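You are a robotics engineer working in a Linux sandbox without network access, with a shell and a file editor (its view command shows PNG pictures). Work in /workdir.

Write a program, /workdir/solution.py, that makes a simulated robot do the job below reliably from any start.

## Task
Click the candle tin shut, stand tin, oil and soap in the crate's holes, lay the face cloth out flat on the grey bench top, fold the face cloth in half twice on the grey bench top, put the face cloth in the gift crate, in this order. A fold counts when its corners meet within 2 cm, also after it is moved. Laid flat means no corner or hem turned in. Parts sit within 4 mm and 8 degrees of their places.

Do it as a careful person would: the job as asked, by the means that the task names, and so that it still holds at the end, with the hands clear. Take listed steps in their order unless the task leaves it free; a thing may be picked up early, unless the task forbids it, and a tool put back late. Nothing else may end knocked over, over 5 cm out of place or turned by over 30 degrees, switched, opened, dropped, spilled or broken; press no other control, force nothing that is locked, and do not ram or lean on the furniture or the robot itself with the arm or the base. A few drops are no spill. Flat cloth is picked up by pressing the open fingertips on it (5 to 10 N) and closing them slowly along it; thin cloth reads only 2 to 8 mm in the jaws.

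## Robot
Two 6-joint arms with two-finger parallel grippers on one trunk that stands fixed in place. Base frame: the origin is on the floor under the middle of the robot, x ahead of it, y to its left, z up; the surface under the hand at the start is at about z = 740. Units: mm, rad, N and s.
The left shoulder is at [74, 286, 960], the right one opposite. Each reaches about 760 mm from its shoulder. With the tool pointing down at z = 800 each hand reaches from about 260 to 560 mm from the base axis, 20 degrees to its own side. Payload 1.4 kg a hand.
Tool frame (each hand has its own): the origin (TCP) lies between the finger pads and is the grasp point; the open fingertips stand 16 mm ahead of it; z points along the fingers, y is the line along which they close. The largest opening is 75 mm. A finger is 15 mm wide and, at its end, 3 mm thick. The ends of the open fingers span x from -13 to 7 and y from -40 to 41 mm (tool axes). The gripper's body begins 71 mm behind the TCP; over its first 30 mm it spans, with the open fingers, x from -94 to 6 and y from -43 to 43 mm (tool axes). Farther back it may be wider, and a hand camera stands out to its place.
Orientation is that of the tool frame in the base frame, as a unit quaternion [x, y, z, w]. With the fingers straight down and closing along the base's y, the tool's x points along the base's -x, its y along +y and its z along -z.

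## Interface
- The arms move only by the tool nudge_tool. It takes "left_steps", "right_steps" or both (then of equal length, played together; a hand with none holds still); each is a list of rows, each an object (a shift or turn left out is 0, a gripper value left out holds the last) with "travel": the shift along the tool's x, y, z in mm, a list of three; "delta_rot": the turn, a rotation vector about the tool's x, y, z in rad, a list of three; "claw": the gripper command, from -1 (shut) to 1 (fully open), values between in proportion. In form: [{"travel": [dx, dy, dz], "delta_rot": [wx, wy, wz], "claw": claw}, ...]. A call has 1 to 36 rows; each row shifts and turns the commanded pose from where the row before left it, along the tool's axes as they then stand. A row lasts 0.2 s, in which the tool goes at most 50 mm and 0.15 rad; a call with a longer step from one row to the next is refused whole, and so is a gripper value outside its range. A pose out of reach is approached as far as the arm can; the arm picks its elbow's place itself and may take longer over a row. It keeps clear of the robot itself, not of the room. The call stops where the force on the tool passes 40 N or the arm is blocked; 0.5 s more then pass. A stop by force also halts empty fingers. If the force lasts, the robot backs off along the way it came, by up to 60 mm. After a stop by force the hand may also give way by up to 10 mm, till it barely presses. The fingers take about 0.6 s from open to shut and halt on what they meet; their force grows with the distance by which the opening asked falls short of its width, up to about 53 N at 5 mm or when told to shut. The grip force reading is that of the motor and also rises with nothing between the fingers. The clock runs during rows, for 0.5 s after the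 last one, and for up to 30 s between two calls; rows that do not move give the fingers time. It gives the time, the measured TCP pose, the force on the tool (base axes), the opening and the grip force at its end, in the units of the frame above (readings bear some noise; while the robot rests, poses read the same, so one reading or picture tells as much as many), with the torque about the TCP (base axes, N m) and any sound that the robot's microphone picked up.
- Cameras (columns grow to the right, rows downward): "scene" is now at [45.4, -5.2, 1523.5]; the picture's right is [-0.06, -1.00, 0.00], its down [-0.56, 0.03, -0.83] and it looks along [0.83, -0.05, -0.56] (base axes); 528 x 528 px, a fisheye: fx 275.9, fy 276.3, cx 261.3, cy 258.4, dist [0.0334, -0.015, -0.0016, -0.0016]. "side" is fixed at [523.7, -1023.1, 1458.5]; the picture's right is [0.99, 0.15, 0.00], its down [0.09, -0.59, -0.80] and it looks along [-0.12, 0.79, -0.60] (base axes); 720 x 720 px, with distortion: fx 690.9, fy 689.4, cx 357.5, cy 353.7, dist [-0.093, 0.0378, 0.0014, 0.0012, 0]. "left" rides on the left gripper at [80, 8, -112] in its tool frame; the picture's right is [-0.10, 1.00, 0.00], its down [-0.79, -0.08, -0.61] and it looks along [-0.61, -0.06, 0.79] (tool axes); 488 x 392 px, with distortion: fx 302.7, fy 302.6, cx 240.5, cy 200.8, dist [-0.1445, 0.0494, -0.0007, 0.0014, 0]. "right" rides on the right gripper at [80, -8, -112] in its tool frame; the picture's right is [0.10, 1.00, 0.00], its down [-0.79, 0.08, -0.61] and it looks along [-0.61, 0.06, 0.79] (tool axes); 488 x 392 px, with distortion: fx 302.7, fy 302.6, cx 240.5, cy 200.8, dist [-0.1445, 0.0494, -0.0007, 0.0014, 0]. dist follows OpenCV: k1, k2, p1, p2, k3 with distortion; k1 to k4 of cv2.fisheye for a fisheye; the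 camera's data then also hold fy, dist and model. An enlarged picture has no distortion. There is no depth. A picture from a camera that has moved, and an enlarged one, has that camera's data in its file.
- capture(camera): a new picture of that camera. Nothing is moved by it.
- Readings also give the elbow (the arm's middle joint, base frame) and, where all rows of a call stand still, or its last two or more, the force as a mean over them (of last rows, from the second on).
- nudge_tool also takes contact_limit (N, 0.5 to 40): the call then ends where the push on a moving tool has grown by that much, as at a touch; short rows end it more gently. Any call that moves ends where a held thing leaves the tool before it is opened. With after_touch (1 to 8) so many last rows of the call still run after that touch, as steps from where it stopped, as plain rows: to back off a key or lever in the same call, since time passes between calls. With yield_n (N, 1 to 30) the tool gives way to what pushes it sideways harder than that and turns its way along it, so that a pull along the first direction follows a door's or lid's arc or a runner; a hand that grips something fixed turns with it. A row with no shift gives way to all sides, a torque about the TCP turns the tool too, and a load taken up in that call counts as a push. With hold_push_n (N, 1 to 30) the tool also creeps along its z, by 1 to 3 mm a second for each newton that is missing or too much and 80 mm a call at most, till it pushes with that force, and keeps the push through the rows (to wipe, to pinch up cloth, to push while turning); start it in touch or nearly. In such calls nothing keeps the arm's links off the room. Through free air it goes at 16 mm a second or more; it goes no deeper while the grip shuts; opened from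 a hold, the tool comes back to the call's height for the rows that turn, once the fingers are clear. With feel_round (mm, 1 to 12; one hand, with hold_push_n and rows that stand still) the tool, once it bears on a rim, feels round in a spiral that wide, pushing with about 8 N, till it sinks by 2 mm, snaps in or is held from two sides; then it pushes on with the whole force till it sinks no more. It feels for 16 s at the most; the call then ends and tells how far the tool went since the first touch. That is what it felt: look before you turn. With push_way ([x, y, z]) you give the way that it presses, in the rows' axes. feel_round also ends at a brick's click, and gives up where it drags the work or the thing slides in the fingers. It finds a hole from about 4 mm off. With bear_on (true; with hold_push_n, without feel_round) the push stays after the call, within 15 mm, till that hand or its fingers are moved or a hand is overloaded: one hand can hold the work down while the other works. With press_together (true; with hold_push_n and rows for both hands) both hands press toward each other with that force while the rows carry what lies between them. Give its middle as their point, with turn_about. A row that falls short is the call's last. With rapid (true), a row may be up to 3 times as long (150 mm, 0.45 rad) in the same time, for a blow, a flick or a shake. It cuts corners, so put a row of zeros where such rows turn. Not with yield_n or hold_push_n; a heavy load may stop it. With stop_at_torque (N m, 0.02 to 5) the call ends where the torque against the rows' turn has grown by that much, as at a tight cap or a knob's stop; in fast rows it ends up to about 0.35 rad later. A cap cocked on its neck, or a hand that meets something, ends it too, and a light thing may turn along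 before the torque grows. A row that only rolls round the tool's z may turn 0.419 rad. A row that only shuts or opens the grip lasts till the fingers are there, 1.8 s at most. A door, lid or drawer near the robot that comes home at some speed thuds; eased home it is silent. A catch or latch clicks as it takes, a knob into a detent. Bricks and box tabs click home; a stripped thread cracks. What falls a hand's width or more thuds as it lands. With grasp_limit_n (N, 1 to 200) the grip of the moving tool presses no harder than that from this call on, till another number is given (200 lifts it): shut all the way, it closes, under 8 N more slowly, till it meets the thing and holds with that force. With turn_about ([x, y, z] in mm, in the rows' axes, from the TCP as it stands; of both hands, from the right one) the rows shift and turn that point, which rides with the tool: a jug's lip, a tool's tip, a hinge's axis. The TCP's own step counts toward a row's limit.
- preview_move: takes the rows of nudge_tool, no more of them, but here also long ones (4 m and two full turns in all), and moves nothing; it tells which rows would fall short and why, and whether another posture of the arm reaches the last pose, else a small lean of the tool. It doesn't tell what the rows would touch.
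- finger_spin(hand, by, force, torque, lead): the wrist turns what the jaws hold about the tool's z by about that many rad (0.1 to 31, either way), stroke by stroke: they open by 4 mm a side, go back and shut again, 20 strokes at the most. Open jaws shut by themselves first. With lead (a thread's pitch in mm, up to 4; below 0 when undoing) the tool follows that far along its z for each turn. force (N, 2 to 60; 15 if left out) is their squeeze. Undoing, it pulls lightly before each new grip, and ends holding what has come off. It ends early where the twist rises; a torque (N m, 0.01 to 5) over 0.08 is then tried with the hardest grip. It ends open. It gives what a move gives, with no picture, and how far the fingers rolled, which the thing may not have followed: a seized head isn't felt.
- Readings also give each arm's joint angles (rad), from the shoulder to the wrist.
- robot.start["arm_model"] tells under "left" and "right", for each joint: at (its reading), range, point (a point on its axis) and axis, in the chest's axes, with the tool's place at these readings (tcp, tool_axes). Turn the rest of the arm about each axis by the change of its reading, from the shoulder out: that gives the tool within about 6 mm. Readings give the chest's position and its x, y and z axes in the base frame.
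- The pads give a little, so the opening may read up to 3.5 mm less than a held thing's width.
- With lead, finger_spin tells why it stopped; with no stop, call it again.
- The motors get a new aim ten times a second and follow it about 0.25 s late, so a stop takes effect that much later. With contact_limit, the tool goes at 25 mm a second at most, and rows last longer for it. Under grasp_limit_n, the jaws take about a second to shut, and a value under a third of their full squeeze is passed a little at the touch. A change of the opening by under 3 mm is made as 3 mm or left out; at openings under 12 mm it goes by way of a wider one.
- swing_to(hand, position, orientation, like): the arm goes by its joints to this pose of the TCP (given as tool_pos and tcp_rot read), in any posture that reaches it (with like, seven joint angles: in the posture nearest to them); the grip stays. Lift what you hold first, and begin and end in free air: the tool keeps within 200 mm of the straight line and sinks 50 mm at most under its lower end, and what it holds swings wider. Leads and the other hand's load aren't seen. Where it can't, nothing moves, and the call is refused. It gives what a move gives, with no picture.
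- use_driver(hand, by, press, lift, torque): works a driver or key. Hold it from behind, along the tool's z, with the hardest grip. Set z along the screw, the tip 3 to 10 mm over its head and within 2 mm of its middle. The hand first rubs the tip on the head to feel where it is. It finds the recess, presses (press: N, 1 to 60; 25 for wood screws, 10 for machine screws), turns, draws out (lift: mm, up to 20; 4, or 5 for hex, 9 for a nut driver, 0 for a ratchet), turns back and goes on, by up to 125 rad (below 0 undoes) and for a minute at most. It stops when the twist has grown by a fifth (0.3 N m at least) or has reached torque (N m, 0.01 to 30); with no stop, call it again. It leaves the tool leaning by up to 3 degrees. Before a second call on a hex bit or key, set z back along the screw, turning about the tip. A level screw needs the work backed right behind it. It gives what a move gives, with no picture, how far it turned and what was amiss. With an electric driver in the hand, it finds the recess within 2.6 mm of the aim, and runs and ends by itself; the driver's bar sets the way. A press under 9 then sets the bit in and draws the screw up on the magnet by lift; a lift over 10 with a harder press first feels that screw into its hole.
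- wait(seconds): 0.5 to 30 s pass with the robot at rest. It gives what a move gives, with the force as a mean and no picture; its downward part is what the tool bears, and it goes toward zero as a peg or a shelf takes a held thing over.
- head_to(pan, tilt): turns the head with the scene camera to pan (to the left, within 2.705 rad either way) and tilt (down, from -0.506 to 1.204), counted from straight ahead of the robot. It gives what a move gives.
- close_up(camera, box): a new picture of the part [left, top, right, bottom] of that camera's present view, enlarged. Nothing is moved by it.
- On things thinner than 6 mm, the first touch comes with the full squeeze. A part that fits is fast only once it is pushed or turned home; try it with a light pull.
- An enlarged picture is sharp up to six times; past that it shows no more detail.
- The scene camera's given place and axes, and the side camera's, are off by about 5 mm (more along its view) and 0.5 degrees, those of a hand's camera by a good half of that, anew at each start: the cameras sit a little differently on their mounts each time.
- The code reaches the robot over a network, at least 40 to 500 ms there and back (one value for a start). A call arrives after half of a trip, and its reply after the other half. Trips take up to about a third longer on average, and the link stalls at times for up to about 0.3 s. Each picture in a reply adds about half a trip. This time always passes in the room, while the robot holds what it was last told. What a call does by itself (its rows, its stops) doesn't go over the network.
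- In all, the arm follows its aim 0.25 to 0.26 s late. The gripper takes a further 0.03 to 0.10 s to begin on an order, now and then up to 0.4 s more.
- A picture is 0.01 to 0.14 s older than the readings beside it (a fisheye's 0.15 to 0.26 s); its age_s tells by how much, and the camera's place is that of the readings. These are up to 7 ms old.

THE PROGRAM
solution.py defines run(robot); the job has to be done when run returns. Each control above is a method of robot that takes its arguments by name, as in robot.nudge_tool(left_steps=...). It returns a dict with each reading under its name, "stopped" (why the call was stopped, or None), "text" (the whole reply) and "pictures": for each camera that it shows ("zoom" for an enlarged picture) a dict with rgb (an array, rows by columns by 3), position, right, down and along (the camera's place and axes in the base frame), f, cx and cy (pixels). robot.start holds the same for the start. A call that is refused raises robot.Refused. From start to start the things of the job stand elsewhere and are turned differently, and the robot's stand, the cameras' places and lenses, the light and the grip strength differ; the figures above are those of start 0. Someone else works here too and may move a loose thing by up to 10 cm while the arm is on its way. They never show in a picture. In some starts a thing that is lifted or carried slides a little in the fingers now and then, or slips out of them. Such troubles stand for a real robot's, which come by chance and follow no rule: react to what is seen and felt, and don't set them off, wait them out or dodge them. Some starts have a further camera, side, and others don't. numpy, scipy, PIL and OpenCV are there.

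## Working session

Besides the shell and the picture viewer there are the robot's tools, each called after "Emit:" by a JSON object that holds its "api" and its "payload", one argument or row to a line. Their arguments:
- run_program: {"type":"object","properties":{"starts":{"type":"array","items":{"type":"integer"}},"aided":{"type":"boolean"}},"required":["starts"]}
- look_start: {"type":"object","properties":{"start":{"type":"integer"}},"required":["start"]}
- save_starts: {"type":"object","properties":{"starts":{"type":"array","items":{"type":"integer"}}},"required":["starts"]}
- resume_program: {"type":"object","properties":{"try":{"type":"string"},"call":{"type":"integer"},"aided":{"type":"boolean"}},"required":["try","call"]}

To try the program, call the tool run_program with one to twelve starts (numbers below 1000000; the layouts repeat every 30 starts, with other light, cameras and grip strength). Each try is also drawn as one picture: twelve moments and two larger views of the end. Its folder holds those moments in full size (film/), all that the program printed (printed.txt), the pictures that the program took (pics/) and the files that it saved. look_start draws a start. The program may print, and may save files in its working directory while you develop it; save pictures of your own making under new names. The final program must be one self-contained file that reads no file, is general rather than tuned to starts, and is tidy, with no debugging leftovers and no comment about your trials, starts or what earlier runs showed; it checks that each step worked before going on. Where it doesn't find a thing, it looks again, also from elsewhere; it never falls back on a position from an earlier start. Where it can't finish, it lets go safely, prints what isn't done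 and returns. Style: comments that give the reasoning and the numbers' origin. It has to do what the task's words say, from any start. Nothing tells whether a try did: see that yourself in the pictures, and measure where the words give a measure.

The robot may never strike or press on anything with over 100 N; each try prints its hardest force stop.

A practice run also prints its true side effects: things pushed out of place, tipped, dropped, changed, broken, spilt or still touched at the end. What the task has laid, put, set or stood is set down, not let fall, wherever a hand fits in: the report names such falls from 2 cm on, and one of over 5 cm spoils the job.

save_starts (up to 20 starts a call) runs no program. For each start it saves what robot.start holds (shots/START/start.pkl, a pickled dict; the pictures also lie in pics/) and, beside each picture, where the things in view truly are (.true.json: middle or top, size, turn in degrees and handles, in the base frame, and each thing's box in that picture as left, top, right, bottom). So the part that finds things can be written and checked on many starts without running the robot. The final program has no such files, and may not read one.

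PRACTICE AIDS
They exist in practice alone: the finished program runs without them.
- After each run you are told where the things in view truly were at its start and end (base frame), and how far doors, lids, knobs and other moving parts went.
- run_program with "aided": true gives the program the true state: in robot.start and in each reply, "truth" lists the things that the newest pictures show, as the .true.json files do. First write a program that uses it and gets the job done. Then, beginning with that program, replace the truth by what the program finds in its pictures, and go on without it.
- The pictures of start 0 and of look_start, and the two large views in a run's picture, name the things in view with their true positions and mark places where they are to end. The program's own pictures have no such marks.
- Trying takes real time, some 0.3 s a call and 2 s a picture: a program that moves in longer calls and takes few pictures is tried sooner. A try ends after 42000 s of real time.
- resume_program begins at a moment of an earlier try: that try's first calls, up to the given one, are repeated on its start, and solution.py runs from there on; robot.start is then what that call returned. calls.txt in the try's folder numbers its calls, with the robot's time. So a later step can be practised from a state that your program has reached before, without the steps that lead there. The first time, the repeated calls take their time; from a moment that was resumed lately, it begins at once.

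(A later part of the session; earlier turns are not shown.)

```bash
cd /workdir; ls -R runs/003_start0 | head -60; cat runs/003_start0/calls.txt | cut -c1-200; grep -v "^{'stopped\|^left_\|^right_\|^chest" runs/003_start0/printed.txt | cut -c1-600; head -c 1500 runs/003_start0/printed.txt
```

```text
runs/003_start0:
calls.txt
film
film.png
pics
printed.txt
solution.py

runs/003_start0/film:
00_0s.png
01_0s.png
02_4s.png
03_4s.png
04_4s.png
05_4s.png
06_9s.png
07_9s.png
08_9s.png
09_9s.png
10_11s.png
11_11s.png

runs/003_start0/pics:
000_left.json
000_left.png
000_right.json
000_right.png
000_scene.json
000_scene.png
000_side.json
000_side.png
003_scene.json
003_scene.png
004_zoom.json
004_zoom.png
005_zoom.json
005_zoom.png
006_zoom.json
006_zoom.png
007_zoom.json
007_zoom.png
1 2.2 s nudge_tool
2 3.9 s head_to
3 4.3 s capture
4 4.9 s close_up
5 5.5 s close_up
6 6.2 s close_up
7 6.8 s close_up
8 7.4 s preview_move
9 9.4 s wait
10 10.7 s swing_to
['Refused', 'start']
TEXT time_s: 2.2
left hand out of reach, approached as far as the arm can: row 7 (row 7: joint 4 at its end (1 is at the shoulder); short by 10.0 mm and 0.0 rad)
left joints allow a turn about the tool's z of: [1.047, -1.222]
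right joints allow a turn about the tool's z of: [0.0, 0.0]
head pan, tilt: [-0.056, 0.593]
PICS {}
wall 5.0803163051605225
TEXT time_s: 3.9
head pan, tilt: [-0.202, 0.998]
PICS {}
wall 3.304823637008667
TEXT taken
PICS {'scene': ((528, 528, 3), ['position', 'right', 'down', 'along', 'f', 'cx', 'cy', 'fy', 'dist', 'model', 'age_s', 'rgb'])}
wall 2.898800849914551
TEXT 4.14 times; it has an f, cx and cy of its own
PICS {'zoom': ((528, 528, 3), ['position', 'right', 'down', 'along', 'f', 'cx', 'cy', 'age_s', 'rgb'])}
wall 2.5450332164764404
{'position': array([  24.1,  -14.4, 1489.9]), 'right': array([-0.201 , -0.9796,  0.    ]), 'down': array([-0.8239,  0.1691, -0.5409]), 'along': array([ 0.5299, -0.1088, -0.8411]), 'f': 1143.6, 'cx': 404.7, 'cy': 391.4, 'age_s': 0.225}
{'position': array([  24.1,  -14.4, 1489.9]), 'right': array([-0.201 , -0.9796,  0.    ]), 'down': array([-0.8239,  0.1691, -0.5409]), 'along': array([ 0.5299, -0.1088, -0.8411]), 'f': 411.7, 'cx': 245.1, 'cy': 299.2, 'age_s': 0.199} (528, 528, 3)
{'position': array([ 163.1, -499.7, 1144.7]), 'right': array([-0.0948,  0.9955, -0.0031]), 'down': array([0.7846, 0.0765, 0.6152]), 'along': array([ 0.6127,  0.0559, -0.7883]), 'f': 470.6, 'cx': 245.3, 'cy': 162.8, 'age_s': 0.027} (392, 488, 3)
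TEXT left hand would fall short: row 1 (row 1: joint 4 at its end (1 is at the shoulder); short by 191.0 mm and 0.0 rad; no clear posture reaches the last pose from here)
PICS {}
wall 8.295950889587402
TEXT time_s: 9.4
head pan, tilt: [-0.202, 1.0]
PICS {}
wall 3.6437859535217285
TEXT time_s: 10.7
head pan, tilt: [-0.202, 1.0]
PICS {}
wall 4.05035662651062
['Refused', 'start']
{'stopped': None, 'time_s': 2.2, 'left_tool_pos': [274.3, 307.7, 1033.9], 'left_tcp_rot': [0.0, 1.0, 0.008, 0.002], 'left_force': [-1.4, -0.1, -1.0], 'left_torque': [0.01, -0.02, 0.05], 'left_grip_width': 75.0, 'left_finger_force': 0.1, 'left_joint angles': [-0.019, -0.037, 0.0, 1.646, 1.529, 1.587, -0.021], 'left_elbow': [70.0, 299.9, 1223.9], 'left hand out of reach, approached as far as the arm can': 'row 7 (row 7: joint 4 at its end (1 is at the shoulder); short by 10.0 mm and 0.0 rad)', 'right_tool_pos': [243.5, -492.0, 1033.7], 'right_tcp_rot': [0.002, 1.0, -0.001, 0.002], 'right_force': [-0.7, 1.4, -1.3], 'right_torque': [-0.03, -0.01, -0.01], 'right_grip_width': 75.0, 'right_finger_force': 0.1, 'right_joint angles': [-0.702, 0.113, 0.0, 1.491, 1.532, 1.571, -0.698], 'right_elbow': [98.0, -332.0, 1221.9], "left joints allow a turn about the tool's z of": [1.047, -1.222], "right joints allow a turn about the tool's z of": [0.0, 0.0], 'chest position': [-0.1, -0.1, 959.9], 'chest axes': [[1.0, 0.0, 0.0], [0.0, 1.0, 0.0], [0.0, 0.0, 1.0]], 'head pan, tilt': [-0.056, 0.593], 'truth': [{'name': 'gift crate', 'centre': [620.0, -352.0, 760.0], 'size': [284.0, 204.0, 40.0], 'yaw': 7.0, 'tilt': 0, 'foot_top_z': [740.0, 780.0]}, {'name': 'copper candle tin', 'centre': [496.0, -80.0, 765.0], 'size': [54.0, 54.0, 50.0], 'yaw': -51.0, 'tilt': 0, 'foot_top_z': [740.0, 790.0]}, {'name': 'bath oil bottle',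 'centre': [429.0, -222.0, 778.0], 'size': [28.0, 28.0, 76.
```

```bash
cd /workdir; python3 -c "
from PIL import Image
import glob
fs=['runs/003_start0/pics/'+f for f in ['003_scene.png','004_zoom.png','005_zoom.png','006_zoom.png','007_zoom.png']]
M=Image.new('RGB',(528*3,528*2))
for i,f in enumerate(fs): M.paste(Image.open(f),(i%3*528,i//3*528))
M.save('dev/m1.png')"
```

```text
(no output)
```

View /workdir/dev/m1.png

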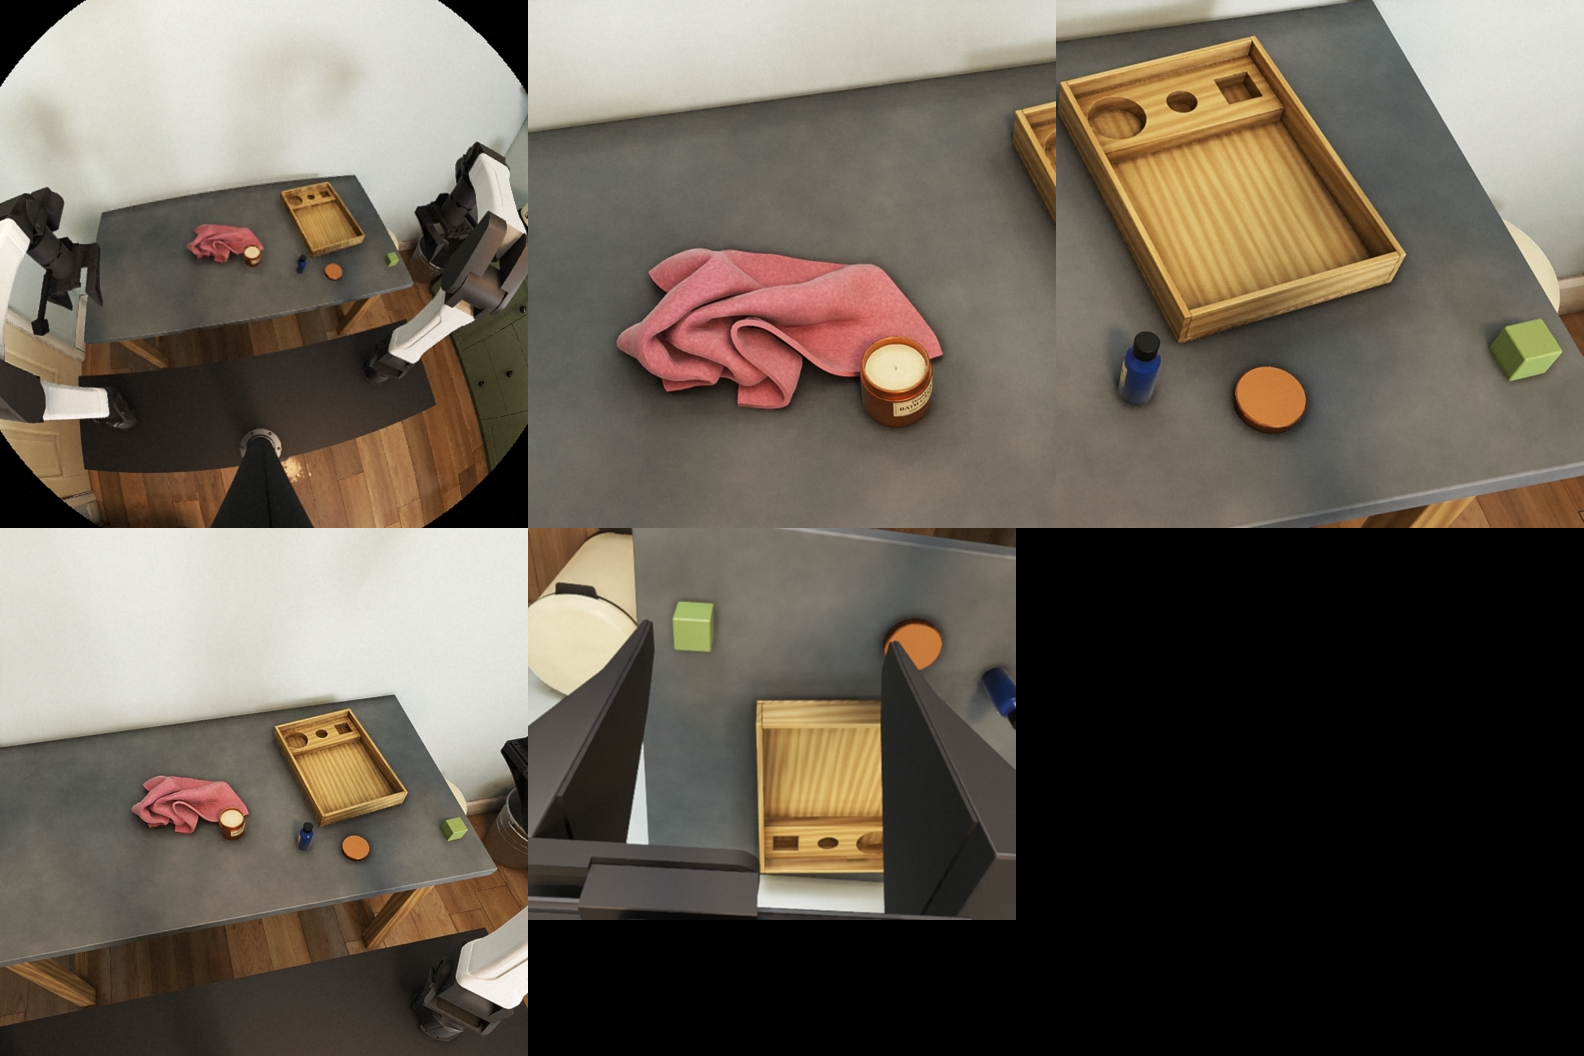

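```bash
cd /workdir; cat > dev/kin0.py <<'E'
import pickle,numpy as np,json,glob
from scipy.spatial.transform import Rotation as Rot
np.set_printoptions(precision=2,suppress=True,linewidth=150)
def fk(m,q):
    R=np.eye(3);t=np.zeros(3)
    for i in range(7):
        a=np.array(m['axis'][i])
        if not a.any(): continue
        p=np.array(m['point'][i]); r=Rot.from_rotvec(a/np.linalg.norm(a)*(q[i]-m['at'][i])).as_matrix()
        t=t+R@(p-r@p); R=R@r
    return R@np.array(m['tcp'])+t, R@np.array(m['tool_axes']).T
def zero(m,q):
    R=np.eye(3);t=np.zeros(3);out=[]
    for i in range(7):
        a=np.array(m['axis'][i])
        if not a.any(): continue
        p=np.array(m['point'][i]); out.append((R@p+t,R@a))
        r=Rot.from_rotvec(a/np.linalg.norm(a)*(q[i]-m['at'][i])).as_matrix()
        t=t+R@(p-r@p); R=R@r
    return out
q0=[0,0,0,np.pi/2,np.pi/2,np.pi/2,0]
for s in [0,1,8]:
  d=pickle.load(open(f'shots/{s}/start.pkl','rb'))
  for h in ['left','right']:
    m=d['arm_model'][h]
    print(s,h,*fk(m,q0)[0:1],fk(m,q0)[1].ravel())
    if s==0:
        for p,a in zero(m,q0): print('   ',p,a)
d=pickle.load(open(f'shots/0/start.pkl','rb'))
print(fk(d['arm_model']['left'],[0.003, 0.276, 0.0, 1.826, 1.038, 1.585, -0.002])[0]+[0,0,960],[350.0, 301.0, 901.2])
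print(fk(d['arm_model']['right'],[-0.702, 0.113, 0.0, 1.491, 1.532, 1.571, -0.7])[0]+[0,0,960],[243.6, -492.4, 1033.8])
def truth(s):
    T={}
    for f in sorted(glob.glob(f'shots/{s}/pics/*.true.json')):
        for t in json.load(open(f))['things']: T[t['name']+('_top' if 'top' in t else '')]=t
    return T
J={'L':np.array([60,300]),'R':np.array([60,-300])}
def dd(p): return '%3d/%3d'%tuple(np.linalg.norm(np.array(p[:2])-J[k]) for k in 'LR')
print('   lid     tin    | hole    oil     hole  |  soap    hole  | bay')
for s in range(30):
    T=truth(s); c=T['gift crate']; a=np.radians(c['yaw']); R=np.array([[np.cos(a),-np.sin(a)],[np.sin(a),np.cos(a)]])
    H=[np.array(c['centre'][:2])+R@np.array(h) for h in [(97,55),(97,-8),(97,-62),(-38,0)]]
    print(s,dd(T['copper tin lid']['centre']),dd(T['copper candle tin']['centre']),dd(H[0]),'|',dd(T['bath oil bottle']['centre']),dd(H[1]),'|',dd(T['soap cube']['centre']),dd(H[2]),'|',dd(H[3]),'cloth',dd(T['face cloth']['centre']))
E
python3 dev/kin0.py
```

```text
0 left [281.06 300.01  83.74] [-1. -0. -0. -0.  1. -0.  0. -0. -1.]
    [ 60.  300.  -40.9] [ 0.  0. -1.]
    [ 80.01 300.     0.  ] [-0.  1.  0.]
    [ 80.02 299.99 264.  ] [-0.  1.  0.]
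    [325.01 299.97 324.03] [-0.  1. -0.]
    [364.54 300.04 249.96] [ 1.  0. -0.]
    [325.   299.96 214.73] [0. 0. 1.]
0 right [ 280.99 -300.03   83.65] [-1.  0.  0.  0.  1.  0. -0.  0. -1.]
    [  60.  -300.   -40.9] [0. 0. 1.]
    [  80.02 -299.94    0.  ] [0. 1. 0.]
    [  79.98 -299.97  264.01] [ 0.  1. -0.]
    [ 325.   -300.    323.97] [ 0.  1. -0.]
    [ 364.52 -300.07  250.  ] [-1.  0. -0.]
    [ 325.03 -299.98  214.67] [ 0.  0. -1.]
1 left [281.04 299.97  83.68] [-1.  0.  0.  0.  1. -0. -0.  0. -1.]
1 right [ 280.96 -299.95   83.69] [-1. -0.  0. -0.  1. -0. -0. -0. -1.]
8 left [280.97 299.95  83.69] [-1. -0. -0.  0.  1.  0.  0.  0. -1.]
8 right [ 280.99 -300.04   83.7 ] [-1. -0. -0. -0.  1. -0.  0. -0. -1.]
[350.04 301.59 901.32] [350.0, 301.0, 901.2]
[ 243.49 -492.41 1033.63] [243.6, -492.4, 1033.8]
   lid     tin    | hole    oil     hole  |  soap    hole  | bay
0 710/338 578/488 874/649 | 639/377 923/659 | 906/414 965/671 | 839/525 cloth 581/611
1 855/358 606/509 976/644 | 635/378 955/591 | 692/323 940/548 | 830/532 cloth 507/530
2 450/387 276/485 752/519 | 341/553 701/459 | 588/310 659/409 | 635/528 cloth 344/672
3 615/240 687/207 696/356 | 609/171 686/405 | 813/283 681/449 | 821/492 cloth 500/502
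4 777/294 920/378 903/538 | 937/449 862/476 | 858/353 829/423 | 767/482 cloth 501/379
5 768/221 575/215 797/364 | 716/241 749/364 | 799/286 710/372 | 852/498 cloth 405/362
6 888/318 797/259 908/551 | 544/167 900/505 | 616/251 897/469 | 767/426 cloth 502/425
7 706/252 564/281 711/459 | 832/330 767/516 | 398/318 815/565 | 830/468 cloth 473/513
8 690/468 416/394 578/562 | 558/402 588/622 | 781/542 601/673 | 719/670 cloth 362/591
9 797/403 651/454 982/695 | 706/388 1037/721 | 966/454 1084/747 | 971/600 cloth 568/456
10 761/268 584/282 825/387 | 901/367 769/369 | 983/442 722/362 | 849/504 cloth 513/439
11 796/316 584/452 833/571 | 958/453 892/600 | 645/271 944/629 | 852/483 cloth 506/513
12 376/497 378/622 700/514 | 582/289 642/504 | 507/349 592/502 | 712/639 cloth 447/681
13 590/321 535/549 855/559 | 756/300 794/506 | 687/313 742/463 | 779/599 cloth 436/560
14 683/260 803/298 748/504 | 910/342 810/552 | 907/368 863/595 | 834/472 cloth 497/489
15 780/247 692/269 1023/592 | 584/301 980/531 | 863/373 945/479 | 890/518 cloth 576/396
16 330/406 494/523 742/550 | 617/265 799/567 | 545/402 849/586 | 749/437 cloth 389/591
17 698/250 627/295 812/444 | 779/337 798/479 | 900/404 789/514 | 932/589 cloth 538/492
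18 671/491 475/386 665/595 | 441/496 613/598 | 880/682 571/605 | 707/732 cloth 308/521
19 240/609 422/554 589/807 | 607/633 540/745 | 656/722 500/692 | 471/792 cloth 301/708
20 796/303 589/262 743/403 | 724/275 737/450 | 872/337 735/493 | 872/540 cloth 523/534
21 908/405 591/331 866/462 | 766/326 818/456 | 823/334 779/457 | 920/591 cloth 546/563
22 936/388 598/293 868/521 | 797/297 930/573 | 695/188 984/618 | 943/502 cloth 483/417
23 606/446 622/307 772/440 | 693/495 790/497 | 902/390 808/548 | 917/557 cloth 569/556
24 827/603 376/417 838/770 | 640/427 801/708 | 779/512 773/655 | 698/705 cloth 401/521
25 631/409 583/299 899/643 | 605/475 940/643 | 821/337 976/647 | 837/508 cloth 552/566
26 701/333 610/309 822/488 | 746/300 807/522 | 920/444 798/556 | 941/632 cloth 544/584
27 647/449 519/445 860/768 | 810/589 814/705 | 731/461 778/651 | 731/727 cloth 423/569
28 340/349 555/183 845/509 | 694/189 824/452 | 751/213 809/405 | 699/416 cloth 383/428
29 777/272 647/285 977/617 | 683/201 1015/620 | 983/441 1050/627 | 908/485 cloth 580/381
```

```bash
cd /workdir; cat > dev/base0.py <<'E'
import numpy as np, cv2, pickle, time
from scipy.spatial.transform import Rotation as Rot
np.set_printoptions(precision=1,suppress=True,linewidth=170)
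TABLE=740.
SIDE={'left':1.0,'right':-1.0}
def rx(a): c,s=np.cos(a),np.sin(a); return np.array([[1,0,0],[0,c,-s],[0,s,c]])
def ry(a): c,s=np.cos(a),np.sin(a); return np.array([[c,0,s],[0,1,0],[-s,0,c]])
def rz(a): c,s=np.cos(a),np.sin(a); return np.array([[c,-s,0],[s,c,0],[0,0,1]])
DOWN=np.diag([-1.,1,-1])
def tool(az,tilt=0.,lean=0.): return rz(az)@ry(-tilt)@rx(lean)@DOWN
def wrap(a): return (a+np.pi)%(2*np.pi)-np.pi
L1,L2=264.,np.hypot(245,60); B2=np.arctan2(60,245)
LIM=np.array([[-2.583,3.019],[-1.536,2.059],[0.035,3.054],[-1.536,1.536],[0.035,3.107],[-2.059,2.059]])
def fk(hand,q,frames=False):
    s=SIDE[hand]; R1=rz(-s*q[0]); p1=np.array([60,300*s,960.]); p2=p1+R1@[20,0,0]
    R2=R1@ry(q[1]); p3=p2+R2@[0,0,L1]; R3=R2@ry(q[2]-np.pi/2); p4=p3+R3@[245,0,60]
    R4=R3@ry(q[3]-np.pi/2); p5=p4+R4@[0,0,-74]; R5=R4@rx(s*(q[4]-np.pi/2)); R6=R5@rz(s*q[5])
    p=p5+R6@[-44,0,-166.3]
    if frames: return [p1,p2,p3,p4,p5,p],[R1,R2,R3,R4,R5,R6]
    return p,R6@DOWN
def ik(hand,p,R):
    s=SIDE[hand]; R6=R@DOWN; w=np.asarray(p)-R6@[-44,0,-166.3]-[60,300*s,960.]
    yaw=np.arctan2(w[1],w[0]); M=rz(-yaw)@R6
    a=np.arcsin(np.clip(-M[1,2],-1,1)); phi=np.arctan2(M[0,2],M[2,2]); roll=np.arctan2(M[1,0],M[1,1])
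    r=np.hypot(w[0],w[1])-20+74*np.sin(phi); z=w[2]+74*np.cos(phi); d=np.hypot(r,z)
    if d>L1+L2-0.01 or d<60: return None
    al=np.arccos((L1*L1+d*d-L2*L2)/(2*L1*d)); ga=np.arccos((L1*L1+L2*L2-d*d)/(2*L1*L2))
    q2=np.pi/2-np.arctan2(z,r)-al; q3=np.pi+B2-ga
    q=np.array([-s*yaw,q2,q3,phi-q2-q3+np.pi,np.pi/2+s*a,s*roll])
    return q
def okq(q,m=0.03): return q is not None and (q>LIM[:,0]+m).all() and (q<LIM[:,1]-m).all()
class Bot:
    def __init__(s,robot):
        s.r=robot; s.last=dict(robot.start); s.log=[]
    def upd(s,r):
        s.last.update(r); return r
    def pose(s,h): return np.array(s.last[h+'_tool_pos']),Rot.from_quat(s.last[h+'_tcp_rot']).as_matrix()
    def q(s,h): return np.delete(np.array(s.last[h+'_joint angles']),2)
    def rows(s,h,poses,claws=None):
        p,R=s.pose(h); out=[]
        for i,(p2,R2) in enumerate(poses):
            row={'travel':(R.T@(p2-p)).tolist(),'delta_rot':Rot.from_matrix(R.T@R2).as_rotvec().tolist()}
            if claws is not None and claws[i] is not None: row['claw']=claws[i]
            out.append(row); p,R=p2,R2
        return out
    def move(s,left=None,right=None,step=40.,claw=None,hold=0,**kw):
        goals={h:g for h,g in(('left',left),('right',right)) if g is not None}
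        n=1
        for h,(p,R) in goals.items():
            p0,R0=s.pose(h); n=max(n,int(np.ceil(np.linalg.norm(p-p0)/step)),int(np.ceil(Rot.from_matrix(R0.T@R).magnitude()/0.14)))
        n=min(n,36-hold); args={}
        for h,(p,R) in goals.items():
            p0,R0=s.pose(h); rv=Rot.from_matrix(R0.T@R).as_rotvec()
            ps=[(p0+(np.asarray(p)-p0)*k/n,R0@Rot.from_rotvec(rv*k/n).as_matrix()) for k in list(range(1,n+1))+[n]*hold]
            args[h+'_steps']=s.rows(h,ps,[claw]*len(ps))
        r=s.upd(s.r.nudge_tool(**args,**kw))
        ex={k:v for k,v in r.items() if k not in KNOWN and 'joints allow' not in k}
        if r['stopped'] or ex: print('   stop',r['stopped'],ex)
        return r
    def swing(s,h,p,R):
        q=ik(h,p,R)
        return s.upd(s.r.swing_to(hand=h,position=list(map(float,p)),orientation=Rot.from_matrix(R).as_quat().tolist(),like=np.insert(q,2,0).tolist()))
    def cap(s,c):
        r=s.r.capture(camera=c); s.truth=r.get('truth'); return r['pictures'][c]
    def zoom(s,c,box):
        r=s.r.close_up(camera=c,box=[float(b) for b in box]); s.truth=r.get('truth'); return r['pictures']['zoom']
KNOWN=set(['stopped','time_s','text','pictures','truth','chest position','chest axes','head pan, tilt']+[h+'_'+k for h in SIDE for k in('tool_pos','tcp_rot','force','torque','grip_width','finger_force','joint angles','elbow')])
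def project(c,P):
    P=np.asarray(P,float)-c['position']; x,y,z=P@c['right'],P@c['down'],P@c['along']
    m=c.get('model'); k=c.get('dist')
    if m=='fisheye':
        r=np.hypot(x,y)+1e-9; t=np.arctan2(r,z); t=t*(1+k[0]*t**2+k[1]*t**4+k[2]*t**6+k[3]*t**8); x,y=x*t/r,y*t/r
    else:
        x,y=x/z,y/z
        if m=='radial':
            r2=x*x+y*y; g=1+k[0]*r2+k[1]*r2*r2+k[4]*r2**3
            x,y=x*g+2*k[2]*x*y+k[3]*(r2+2*x*x),y*g+k[2]*(r2+2*y*y)+2*k[3]*x*y
    return np.stack([c['f']*x+c['cx'],c.get('fy',c['f'])*y+c['cy']],-1)
def boxof(c,P,rad):
    P=np.asarray(P,float); u=project(c,P); r=np.linalg.norm(project(c,P+rad*np.asarray(c['right']))-u)
    return [u[0]-r,u[1]-r,u[0]+r,u[1]+r]
def thing(T,name,top=False):
    for t in T:
        if t['name'].endswith(name) and ('top' in t)==top: return t
E
cat > dev/t_ik.py <<'E'
exec(open('dev/base0.py').read())
for h,q,p in[('left',[0.796, 0.351,1.459, 1.337, 1.576, 0.791],[269.6, 42.7, 967.9]),('right',[-0.702, 0.113, 1.491, 1.532, 1.571, -0.7],[243.6, -492.4, 1033.8])]:
    print(fk(h,q)[0],p)
rng=np.random.default_rng(0)
for i in range(5):
  for h in SIDE:
    q=np.array([0,.5,1.3,0.8,1.57,0])+rng.uniform(-.6,.6,6); print(abs(ik(h,*fk(h,q))-q).max()<1e-6,end=' ')
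E
python3 dev/t_ik.py
cat > dev/e1.py <<'E'
def run(robot):
    b=Bot(robot); T=robot.start['truth']; D=[]
    b.swing('left',[150,560,980],tool(1.2,0.2)); b.swing('right',[150,-560,980],tool(-1.2,0.2))
    b.upd(robot.head_to(pan=-0.6,tilt=1.0)); sc=b.cap('scene'); sd=robot.start['pictures']['side']
    for c,pic in(('scene',sc),('side',sd)):
        for n,rad in(('crate',190),('tin',45),('lid',45),('bottle',55),('cube',40)):
            D.append((c+n,b.zoom(c,boxof(pic,thing(T,n)['centre'],rad))))
    cr=thing(T,'crate'); C=np.array(cr['centre']); H=C+rz(np.radians(cr['yaw']))@[97,0,5]
    for c,pic in(('scene',sc),('side',sd)): D.append((c+'holes',b.zoom(c,boxof(pic,H,115))))
    # command persistence
    b.swing('right',[350,-330,900],tool(0,0)); print(b.pose('right')[0])
    for i in range(3): b.upd(robot.nudge_tool(right_steps=[{}])); print('zero',b.pose('right')[0],b.last['right_force'])
    for i in range(8): b.upd(robot.nudge_tool(right_steps=[{'travel':[0,0,-1]}])); print('up1',b.pose('right')[0],b.last['right_force'])
    for i in range(8): b.upd(robot.nudge_tool(right_steps=[{'travel':[0,1,0]}])); print('y1',b.pose('right')[0],b.last['right_force'])
    for i in range(6): b.upd(robot.nudge_tool(right_steps=[{'travel':[0,-1,0]}])); print('y-1',b.pose('right')[0],b.last['right_force'])
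    rng=np.random.default_rng(1); S=[]
    while len(S)<22:
        az=rng.uniform(-1.6,1.6); tilt=rng.uniform(-0.1,0.7); R=tool(az,tilt,rng.uniform(-.3,.3))
        view=R@np.array([-0.25,0,0.97]); cam=C+rng.uniform(-30,30,3)-view*rng.uniform(270,400); p=cam-R@[80,-8,-112]
        q=ik('right',p,R)
        if not okq(q,0.1) or q[2]<0.6 or p[2]<850 or p[0]>520: continue
        b.swing('right',p,R); b.upd(robot.wait(seconds=0.5)); pic=b.cap('right'); S.append((b.q('right'),b.pose('right'),pic))
    pickle.dump((T,D,S,sc),open('e1.pkl','wb'))
E
cat dev/base0.py dev/e1.py > solution.py
```

```text
[269.7  42.4 967.9] [269.6, 42.7, 967.9]
[ 243.5 -492.4 1033.7] [243.6, -492.4, 1033.8]
True True True True True True True True True True 
```

Emit:
{"api": "run_program", "payload": {
  "starts": [3,7,20],
  "aided": true
}}

```text
start 3: the program ran to its end; ended at 102 s after 108 calls; force stops 0; side effects: none; picture: runs/004_start3/film.png
truly, at the start (base frame, mm): gift crate middle [523.0, -332.0, 760.0], turned 133.0 degrees; copper candle tin middle [259.0, -358.0, 765.0], turned -14.0 degrees; bath oil bottle middle [231.0, -285.0, 778.0], turned 8.0 degrees; soap cube middle [276.0, -484.0, 757.0], turned -59.0 degrees; copper tin lid middle [298.0, -268.0, 746.0], turned -83.0 degrees; face cloth middle [462.0, 2.0, 765.0], its own corners [[470.0, 77.0, 743.0], [416.0, -7.0, 743.0], [492.0, -147.0, 743.0], [484.0, 78.0, 743.0]], 28% lying open; gift crate top [549.0, -360.0, 745.0], turned 133.0 degrees
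truly, at the end (base frame, mm): gift crate middle [523.0, -332.0, 760.0], turned 133.0 degrees; copper candle tin middle [259.0, -358.0, 765.0], turned -14.0 degrees; bath oil bottle middle [231.0, -285.0, 778.0], turned 8.0 degrees; soap cube middle [276.0, -484.0, 757.0], turned -59.0 degrees; copper tin lid middle [298.0, -268.0, 746.0], turned -83.0 degrees; face cloth middle [462.0, 2.0, 765.0], its own corners [[470.0, 77.0, 743.0], [416.0, -7.0, 743.0], [492.0, -147.0, 743.0], [484.0, 78.0, 743.0]], 28% lying open; gift crate top [549.0, -360.0, 745.0], turned 133.0 degrees
[ 349.8 -329.1  900.8]
zero [ 349.5 -329.   900.7] [1.7, -0.6, 0.3]
zero [ 349.5 -329.   900.7] [0.7, 0.2, 0.2]
zero [ 349.5 -329.   900.6] [1.0, -0.4, 0.2]
up1 [ 349.4 -329.4  900.7] [0.3, -0.7, -0.6]
up1 [ 349.3 -329.3  901.6] [1.3, 0.3, -0.5]
up1 [ 350.3 -329.6  902.5] [-0.9, 0.6, -0.6]
up1 [ 350.  -329.7  903. ] [-0.4, 0.7, -0.5]
up1 [ 351.4 -329.5  904.4] [-2.3, 0.2, -0.1]
up1 [ 351.6 -329.4  905.4] [0.2, -0.2, -0.2]
up1 [ 350.9 -329.6  906.5] [-0.3, 0.0, -0.7]
up1 [ 350.8 -329.2  907.2] [0.6, 0.5, -0.6]
y1 [ 350.9 -328.7  907.2] [-0.1, 0.2, -1.3]
y1 [ 350.7 -327.9  907.4] [1.7, -0.1, 0.3]
y1 [ 350.7 -326.4  907.3] [-0.5, -0.1, -1.0]
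y1 [ 350.5 -325.9  907.2] [1.9, -0.3, 0.1]
y1 [ 349.9 -325.   907.1] [-0.4, -0.2, -0.2]
y1 [ 350.2 -324.1  907.1] [0.7, -0.6, -0.7]
y1 [ 350.3 -322.7  907.4] [0.8, -0.1, -0.1]
y1 [ 350.3 -321.   907.1] [1.6, 0.8, -0.3]
y-1 [ 350.3 -322.2  907.4] [0.4, -0.7, -1.1]
y-1 [ 350.5 -322.7  907.8] [-0.5, -0.5, -0.2]
y-1 [ 350.4 -324.   907.7] [0.3, 0.0, 1.0]
y-1 [ 350.2 -324.9  907.5] [0.0, 0.3, 0.3]
y-1 [ 350.2 -324.9  907.5] [0.2, 0.5, -0.9]
y-1 [ 350.2 -326.2  907.5] [0.0, 0.2, -0.1]

start 7: the program ran to its end; ended at 120 s after 108 calls; force stops 0; side effects: none; picture: runs/004_start7/film.png
truly, at the start (base frame, mm): gift crate middle [533.0, -356.0, 760.0], turned 69.0 degrees; copper candle tin middle [323.0, -200.0, 765.0], turned 147.0 degrees; bath oil bottle middle [333.0, -486.0, 778.0], turned -28.0 degrees; soap cube middle [255.0, -48.0, 757.0], turned 169.0 degrees; copper tin lid middle [304.0, -363.0, 746.0], turned 137.0 degrees; face cloth middle [451.0, 33.0, 763.0], its own corners [[473.0, 97.0, 743.0], [397.0, 36.0, 743.0], [422.0, -125.0, 743.0], [535.0, 110.0, 743.0]], 31% lying open; grey bench top top [473.0, -50.0, 740.0], turned -90.0 degrees; gift crate top [520.0, -392.0, 745.0], turned 69.0 degrees
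truly, at the end (base frame, mm): gift crate middle [533.0, -356.0, 760.0], turned 69.0 degrees; copper candle tin middle [323.0, -200.0, 765.0], turned 147.0 degrees; bath oil bottle middle [333.0, -486.0, 778.0], turned -28.0 degrees; soap cube middle [255.0, -48.0, 757.0], turned 169.0 degrees; copper tin lid middle [304.0, -363.0, 746.0], turned 137.0 degrees; face cloth middle [451.0, 33.0, 763.0], its own corners [[473.0, 97.0, 743.0], [397.0, 36.0, 743.0], [422.0, -125.0, 743.0], [535.0, 110.0, 743.0]], 31% lying open; grey bench top top [473.0, -50.0, 740.0], turned -90.0 degrees; gift crate top [520.0, -392.0, 745.0], turned 69.0 degrees
[ 351.2 -329.2  899.5]
zero [ 351.3 -329.2  899.5] [-1.1, 0.5, 0.3]
zero [ 351.3 -329.2  899.5] [-0.4, 1.4, 0.0]
zero [ 351.4 -329.2  899.5] [-1.1, 0.7, -0.3]
up1 [ 350.5 -328.5  900.1] [-0.8, 0.5, -1.0]
up1 [ 351.5 -329.   901.9] [-1.5, -0.1, 0.1]
up1 [ 351.  -329.1  902.6] [-2.3, 0.7, 0.0]
up1 [ 350.9 -329.   903.3] [-0.8, 0.2, -1.4]
up1 [ 350.9 -329.   903.3] [-0.7, -0.2, -1.1]
up1 [ 350.8 -328.8  904. ] [0.3, 0.2, -0.2]
up1 [ 350.4 -328.8  905.7] [-0.2, 0.3, -1.0]
up1 [ 350.4 -328.7  906.2] [0.6, 0.9, -1.7]
y1 [ 350.8 -328.9  906.4] [0.7, -0.3, 0.0]
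y1 [ 350.6 -327.8  907. ] [0.8, 0.5, -1.4]
y1 [ 350.3 -326.7  906.4] [1.2, -0.3, -0.6]
y1 [ 350.2 -326.   906.8] [0.8, 0.8, -0.8]
y1 [ 350.5 -325.1  907.1] [2.3, -0.7, -0.6]
y1 [ 350.  -324.3  906.8] [1.5, 0.3, 0.2]
y1 [ 349.9 -322.6  906.7] [0.4, -0.1, -0.3]
y1 [ 350.  -322.1  907.2] [1.8, -1.0, -0.8]
y-1 [ 349.9 -322.5  907.3] [0.6, -0.4, 0.0]
y-1 [ 349.8 -323.2  907.4] [0.2, 0.0, -1.7]
y-1 [ 349.9 -323.7  907. ] [-0.7, 0.0, -0.1]
y-1 [ 350.3 -324.7  907.4] [0.7, 0.4, -0.3]
y-1 [ 350.9 -325.1  907.9] [-2.2, 0.9, -0.9]
y-1 [ 350.9 -326.4  907.9] [-1.7, 0.3, 0.0]

start 20: the program ran to its end; ended at 112 s after 108 calls; force stops 0; side effects: none; picture: runs/004_start20/film.png
truly, at the start (base frame, mm): gift crate middle [568.0, -362.0, 760.0], turned 131.0 degrees; copper candle tin middle [314.0, -232.0, 765.0], turned 158.0 degrees; bath oil bottle middle [325.0, -374.0, 778.0], turned -140.0 degrees; soap cube middle [297.0, -540.0, 757.0], turned -130.0 degrees; copper tin lid middle [323.0, -452.0, 746.0], turned 64.0 degrees; face cloth middle [496.0, 10.0, 766.0], its own corners [[549.0, 57.0, 743.0], [449.0, 21.0, 743.0], [423.0, -127.0, 743.0], [559.0, 56.0, 743.0]], 27% lying open; grey bench top top [523.0, -100.0, 740.0], turned -90.0 degrees; gift crate top [593.0, -390.0, 745.0], turned 131.0 degrees
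truly, at the end (base frame, mm): gift crate middle [568.0, -362.0, 760.0], turned 131.0 degrees; copper candle tin middle [314.0, -232.0, 765.0], turned 158.0 degrees; bath oil bottle middle [325.0, -374.0, 778.0], turned -140.0 degrees; soap cube middle [297.0, -540.0, 757.0], turned -130.0 degrees; copper tin lid middle [323.0, -452.0, 746.0], turned 64.0 degrees; face cloth middle [496.0, 10.0, 766.0], its own corners [[549.0, 57.0, 743.0], [449.0, 21.0, 743.0], [423.0, -127.0, 743.0], [559.0, 56.0, 743.0]], 27% lying open; grey bench top top [523.0, -100.0, 740.0], turned -90.0 degrees; gift crate top [593.0, -390.0, 745.0], turned 131.0 degrees
[ 350.8 -328.7  900.5]
zero [ 350.7 -328.4  900.2] [-0.4, 0.0, 0.6]
zero [ 350.7 -328.4  900.2] [-1.6, -0.1, -0.2]
zero [ 350.7 -328.4  900.2] [-1.8, -0.5, -0.1]
up1 [ 350.2 -328.9  900.7] [-1.1, -0.6, -0.4]
up1 [ 351.3 -329.1  901.7] [-1.5, 0.5, -0.6]
up1 [ 350.7 -329.4  902.3] [-0.9, -0.1, 0.2]
up1 [ 350.7 -329.3  902.6] [0.5, 0.1, -0.8]
up1 [ 350.4 -329.1  903.8] [0.1, -0.3, -0.5]
up1 [ 350.1 -328.8  904.5] [0.2, -0.2, -1.4]
up1 [ 349.5 -328.6  905.3] [-0.5, 0.3, -1.0]
up1 [ 349.8 -328.5  906.6] [0.6, 0.1, -1.4]
y1 [ 349.8 -328.1  906.7] [-0.7, -0.8, -1.1]
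y1 [ 349.9 -327.2  906.9] [0.3, -0.6, 0.0]
y1 [ 350.  -326.7  907. ] [-0.8, -1.2, -0.8]
y1 [ 349.9 -326.   907.5] [-0.3, 0.4, 0.6]
y1 [ 349.8 -324.8  907.9] [-0.4, 0.1, -1.0]
y1 [ 350.2 -323.4  908. ] [-0.2, -0.3, -0.2]
y1 [ 349.9 -322.5  907.8] [-1.1, -0.3, 0.0]
y1 [ 350.3 -322.1  908. ] [0.3, 0.8, 0.4]
y-1 [ 350.3 -322.1  908. ] [0.0, -1.3, -1.1]
y-1 [ 350.2 -322.7  908.1] [1.6, 0.0, 0.3]
y-1 [ 350.1 -323.9  907.9] [-1.0, -0.2, 0.3]
y-1 [ 350.1 -324.   907.9] [0.1, 0.1, -0.3]
y-1 [ 350.1 -325.3  908. ] [-0.9, 0.6, 0.6]
y-1 [ 350.  -326.4  907.9] [-1.5, 0.5, 0.4]
```

```bash
cd /workdir; ls runs runs/*start3; cat runs/*start3/printed.txt
```

```text
runs:
003_start0
004_start20
004_start3
004_start7

runs/004_start3:
calls.txt
e1.pkl
film
film.png
pics
printed.txt
solution.py
[ 349.8 -329.1  900.8]
zero [ 349.5 -329.   900.7] [1.7, -0.6, 0.3]
zero [ 349.5 -329.   900.7] [0.7, 0.2, 0.2]
zero [ 349.5 -329.   900.6] [1.0, -0.4, 0.2]
up1 [ 349.4 -329.4  900.7] [0.3, -0.7, -0.6]
up1 [ 349.3 -329.3  901.6] [1.3, 0.3, -0.5]
up1 [ 350.3 -329.6  902.5] [-0.9, 0.6, -0.6]
up1 [ 350.  -329.7  903. ] [-0.4, 0.7, -0.5]
up1 [ 351.4 -329.5  904.4] [-2.3, 0.2, -0.1]
up1 [ 351.6 -329.4  905.4] [0.2, -0.2, -0.2]
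up1 [ 350.9 -329.6  906.5] [-0.3, 0.0, -0.7]
up1 [ 350.8 -329.2  907.2] [0.6, 0.5, -0.6]
y1 [ 350.9 -328.7  907.2] [-0.1, 0.2, -1.3]
y1 [ 350.7 -327.9  907.4] [1.7, -0.1, 0.3]
y1 [ 350.7 -326.4  907.3] [-0.5, -0.1, -1.0]
y1 [ 350.5 -325.9  907.2] [1.9, -0.3, 0.1]
y1 [ 349.9 -325.   907.1] [-0.4, -0.2, -0.2]
y1 [ 350.2 -324.1  907.1] [0.7, -0.6, -0.7]
y1 [ 350.3 -322.7  907.4] [0.8, -0.1, -0.1]
y1 [ 350.3 -321.   907.1] [1.6, 0.8, -0.3]
y-1 [ 350.3 -322.2  907.4] [0.4, -0.7, -1.1]
y-1 [ 350.5 -322.7  907.8] [-0.5, -0.5, -0.2]
y-1 [ 350.4 -324.   907.7] [0.3, 0.0, 1.0]
y-1 [ 350.2 -324.9  907.5] [0.0, 0.3, 0.3]
y-1 [ 350.2 -324.9  907.5] [0.2, 0.5, -0.9]
y-1 [ 350.2 -326.2  907.5] [0.0, 0.2, -0.1]
```

```bash
cd /workdir; cat > dev/util.py <<'E'
import numpy as np, cv2
from PIL import Image
def mont(ims,out,n=None,size=None):
    if size: ims=[cv2.resize(i,(size,int(size*i.shape[0]/i.shape[1])),interpolation=cv2.INTER_AREA) for i in ims]
    n=n or int(np.ceil(np.sqrt(len(ims))))
    h=max(i.shape[0] for i in ims); w=max(i.shape[1] for i in ims)
    M=np.zeros((h*int(np.ceil(len(ims)/n)),w*n,3),np.uint8)
    for i,im in enumerate(ims):
        if im.ndim==2: im=np.dstack([im]*3)
        M[i//n*h:i//n*h+im.shape[0],i%n*w:i%n*w+im.shape[1]]=im
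    Image.fromarray(M).save(out)
E
python3 - <<'E'
import pickle,sys
sys.path.insert(0,'dev')
from util import *
T,D,S,sc=pickle.load(open('runs/004_start7/e1.pkl','rb'))
print([(n,round(p['f'])) for n,p in D])
mont([p['rgb'] for n,p in D],'dev/m1.png',4,440)
mont([s[2]['rgb'] for s in S[:12]],'dev/m2.png',4,366)
E
```

```text
[('scenecrate', 1265), ('scenetin', 1970), ('scenelid', 1970), ('scenebottle', 1970), ('scenecube', 1970), ('sidecrate', 1914), ('sidetin', 8824), ('sidelid', 7935), ('sidebottle', 5749), ('sidecube', 9281), ('sceneholes', 1970), ('sideholes', 3375)]
```

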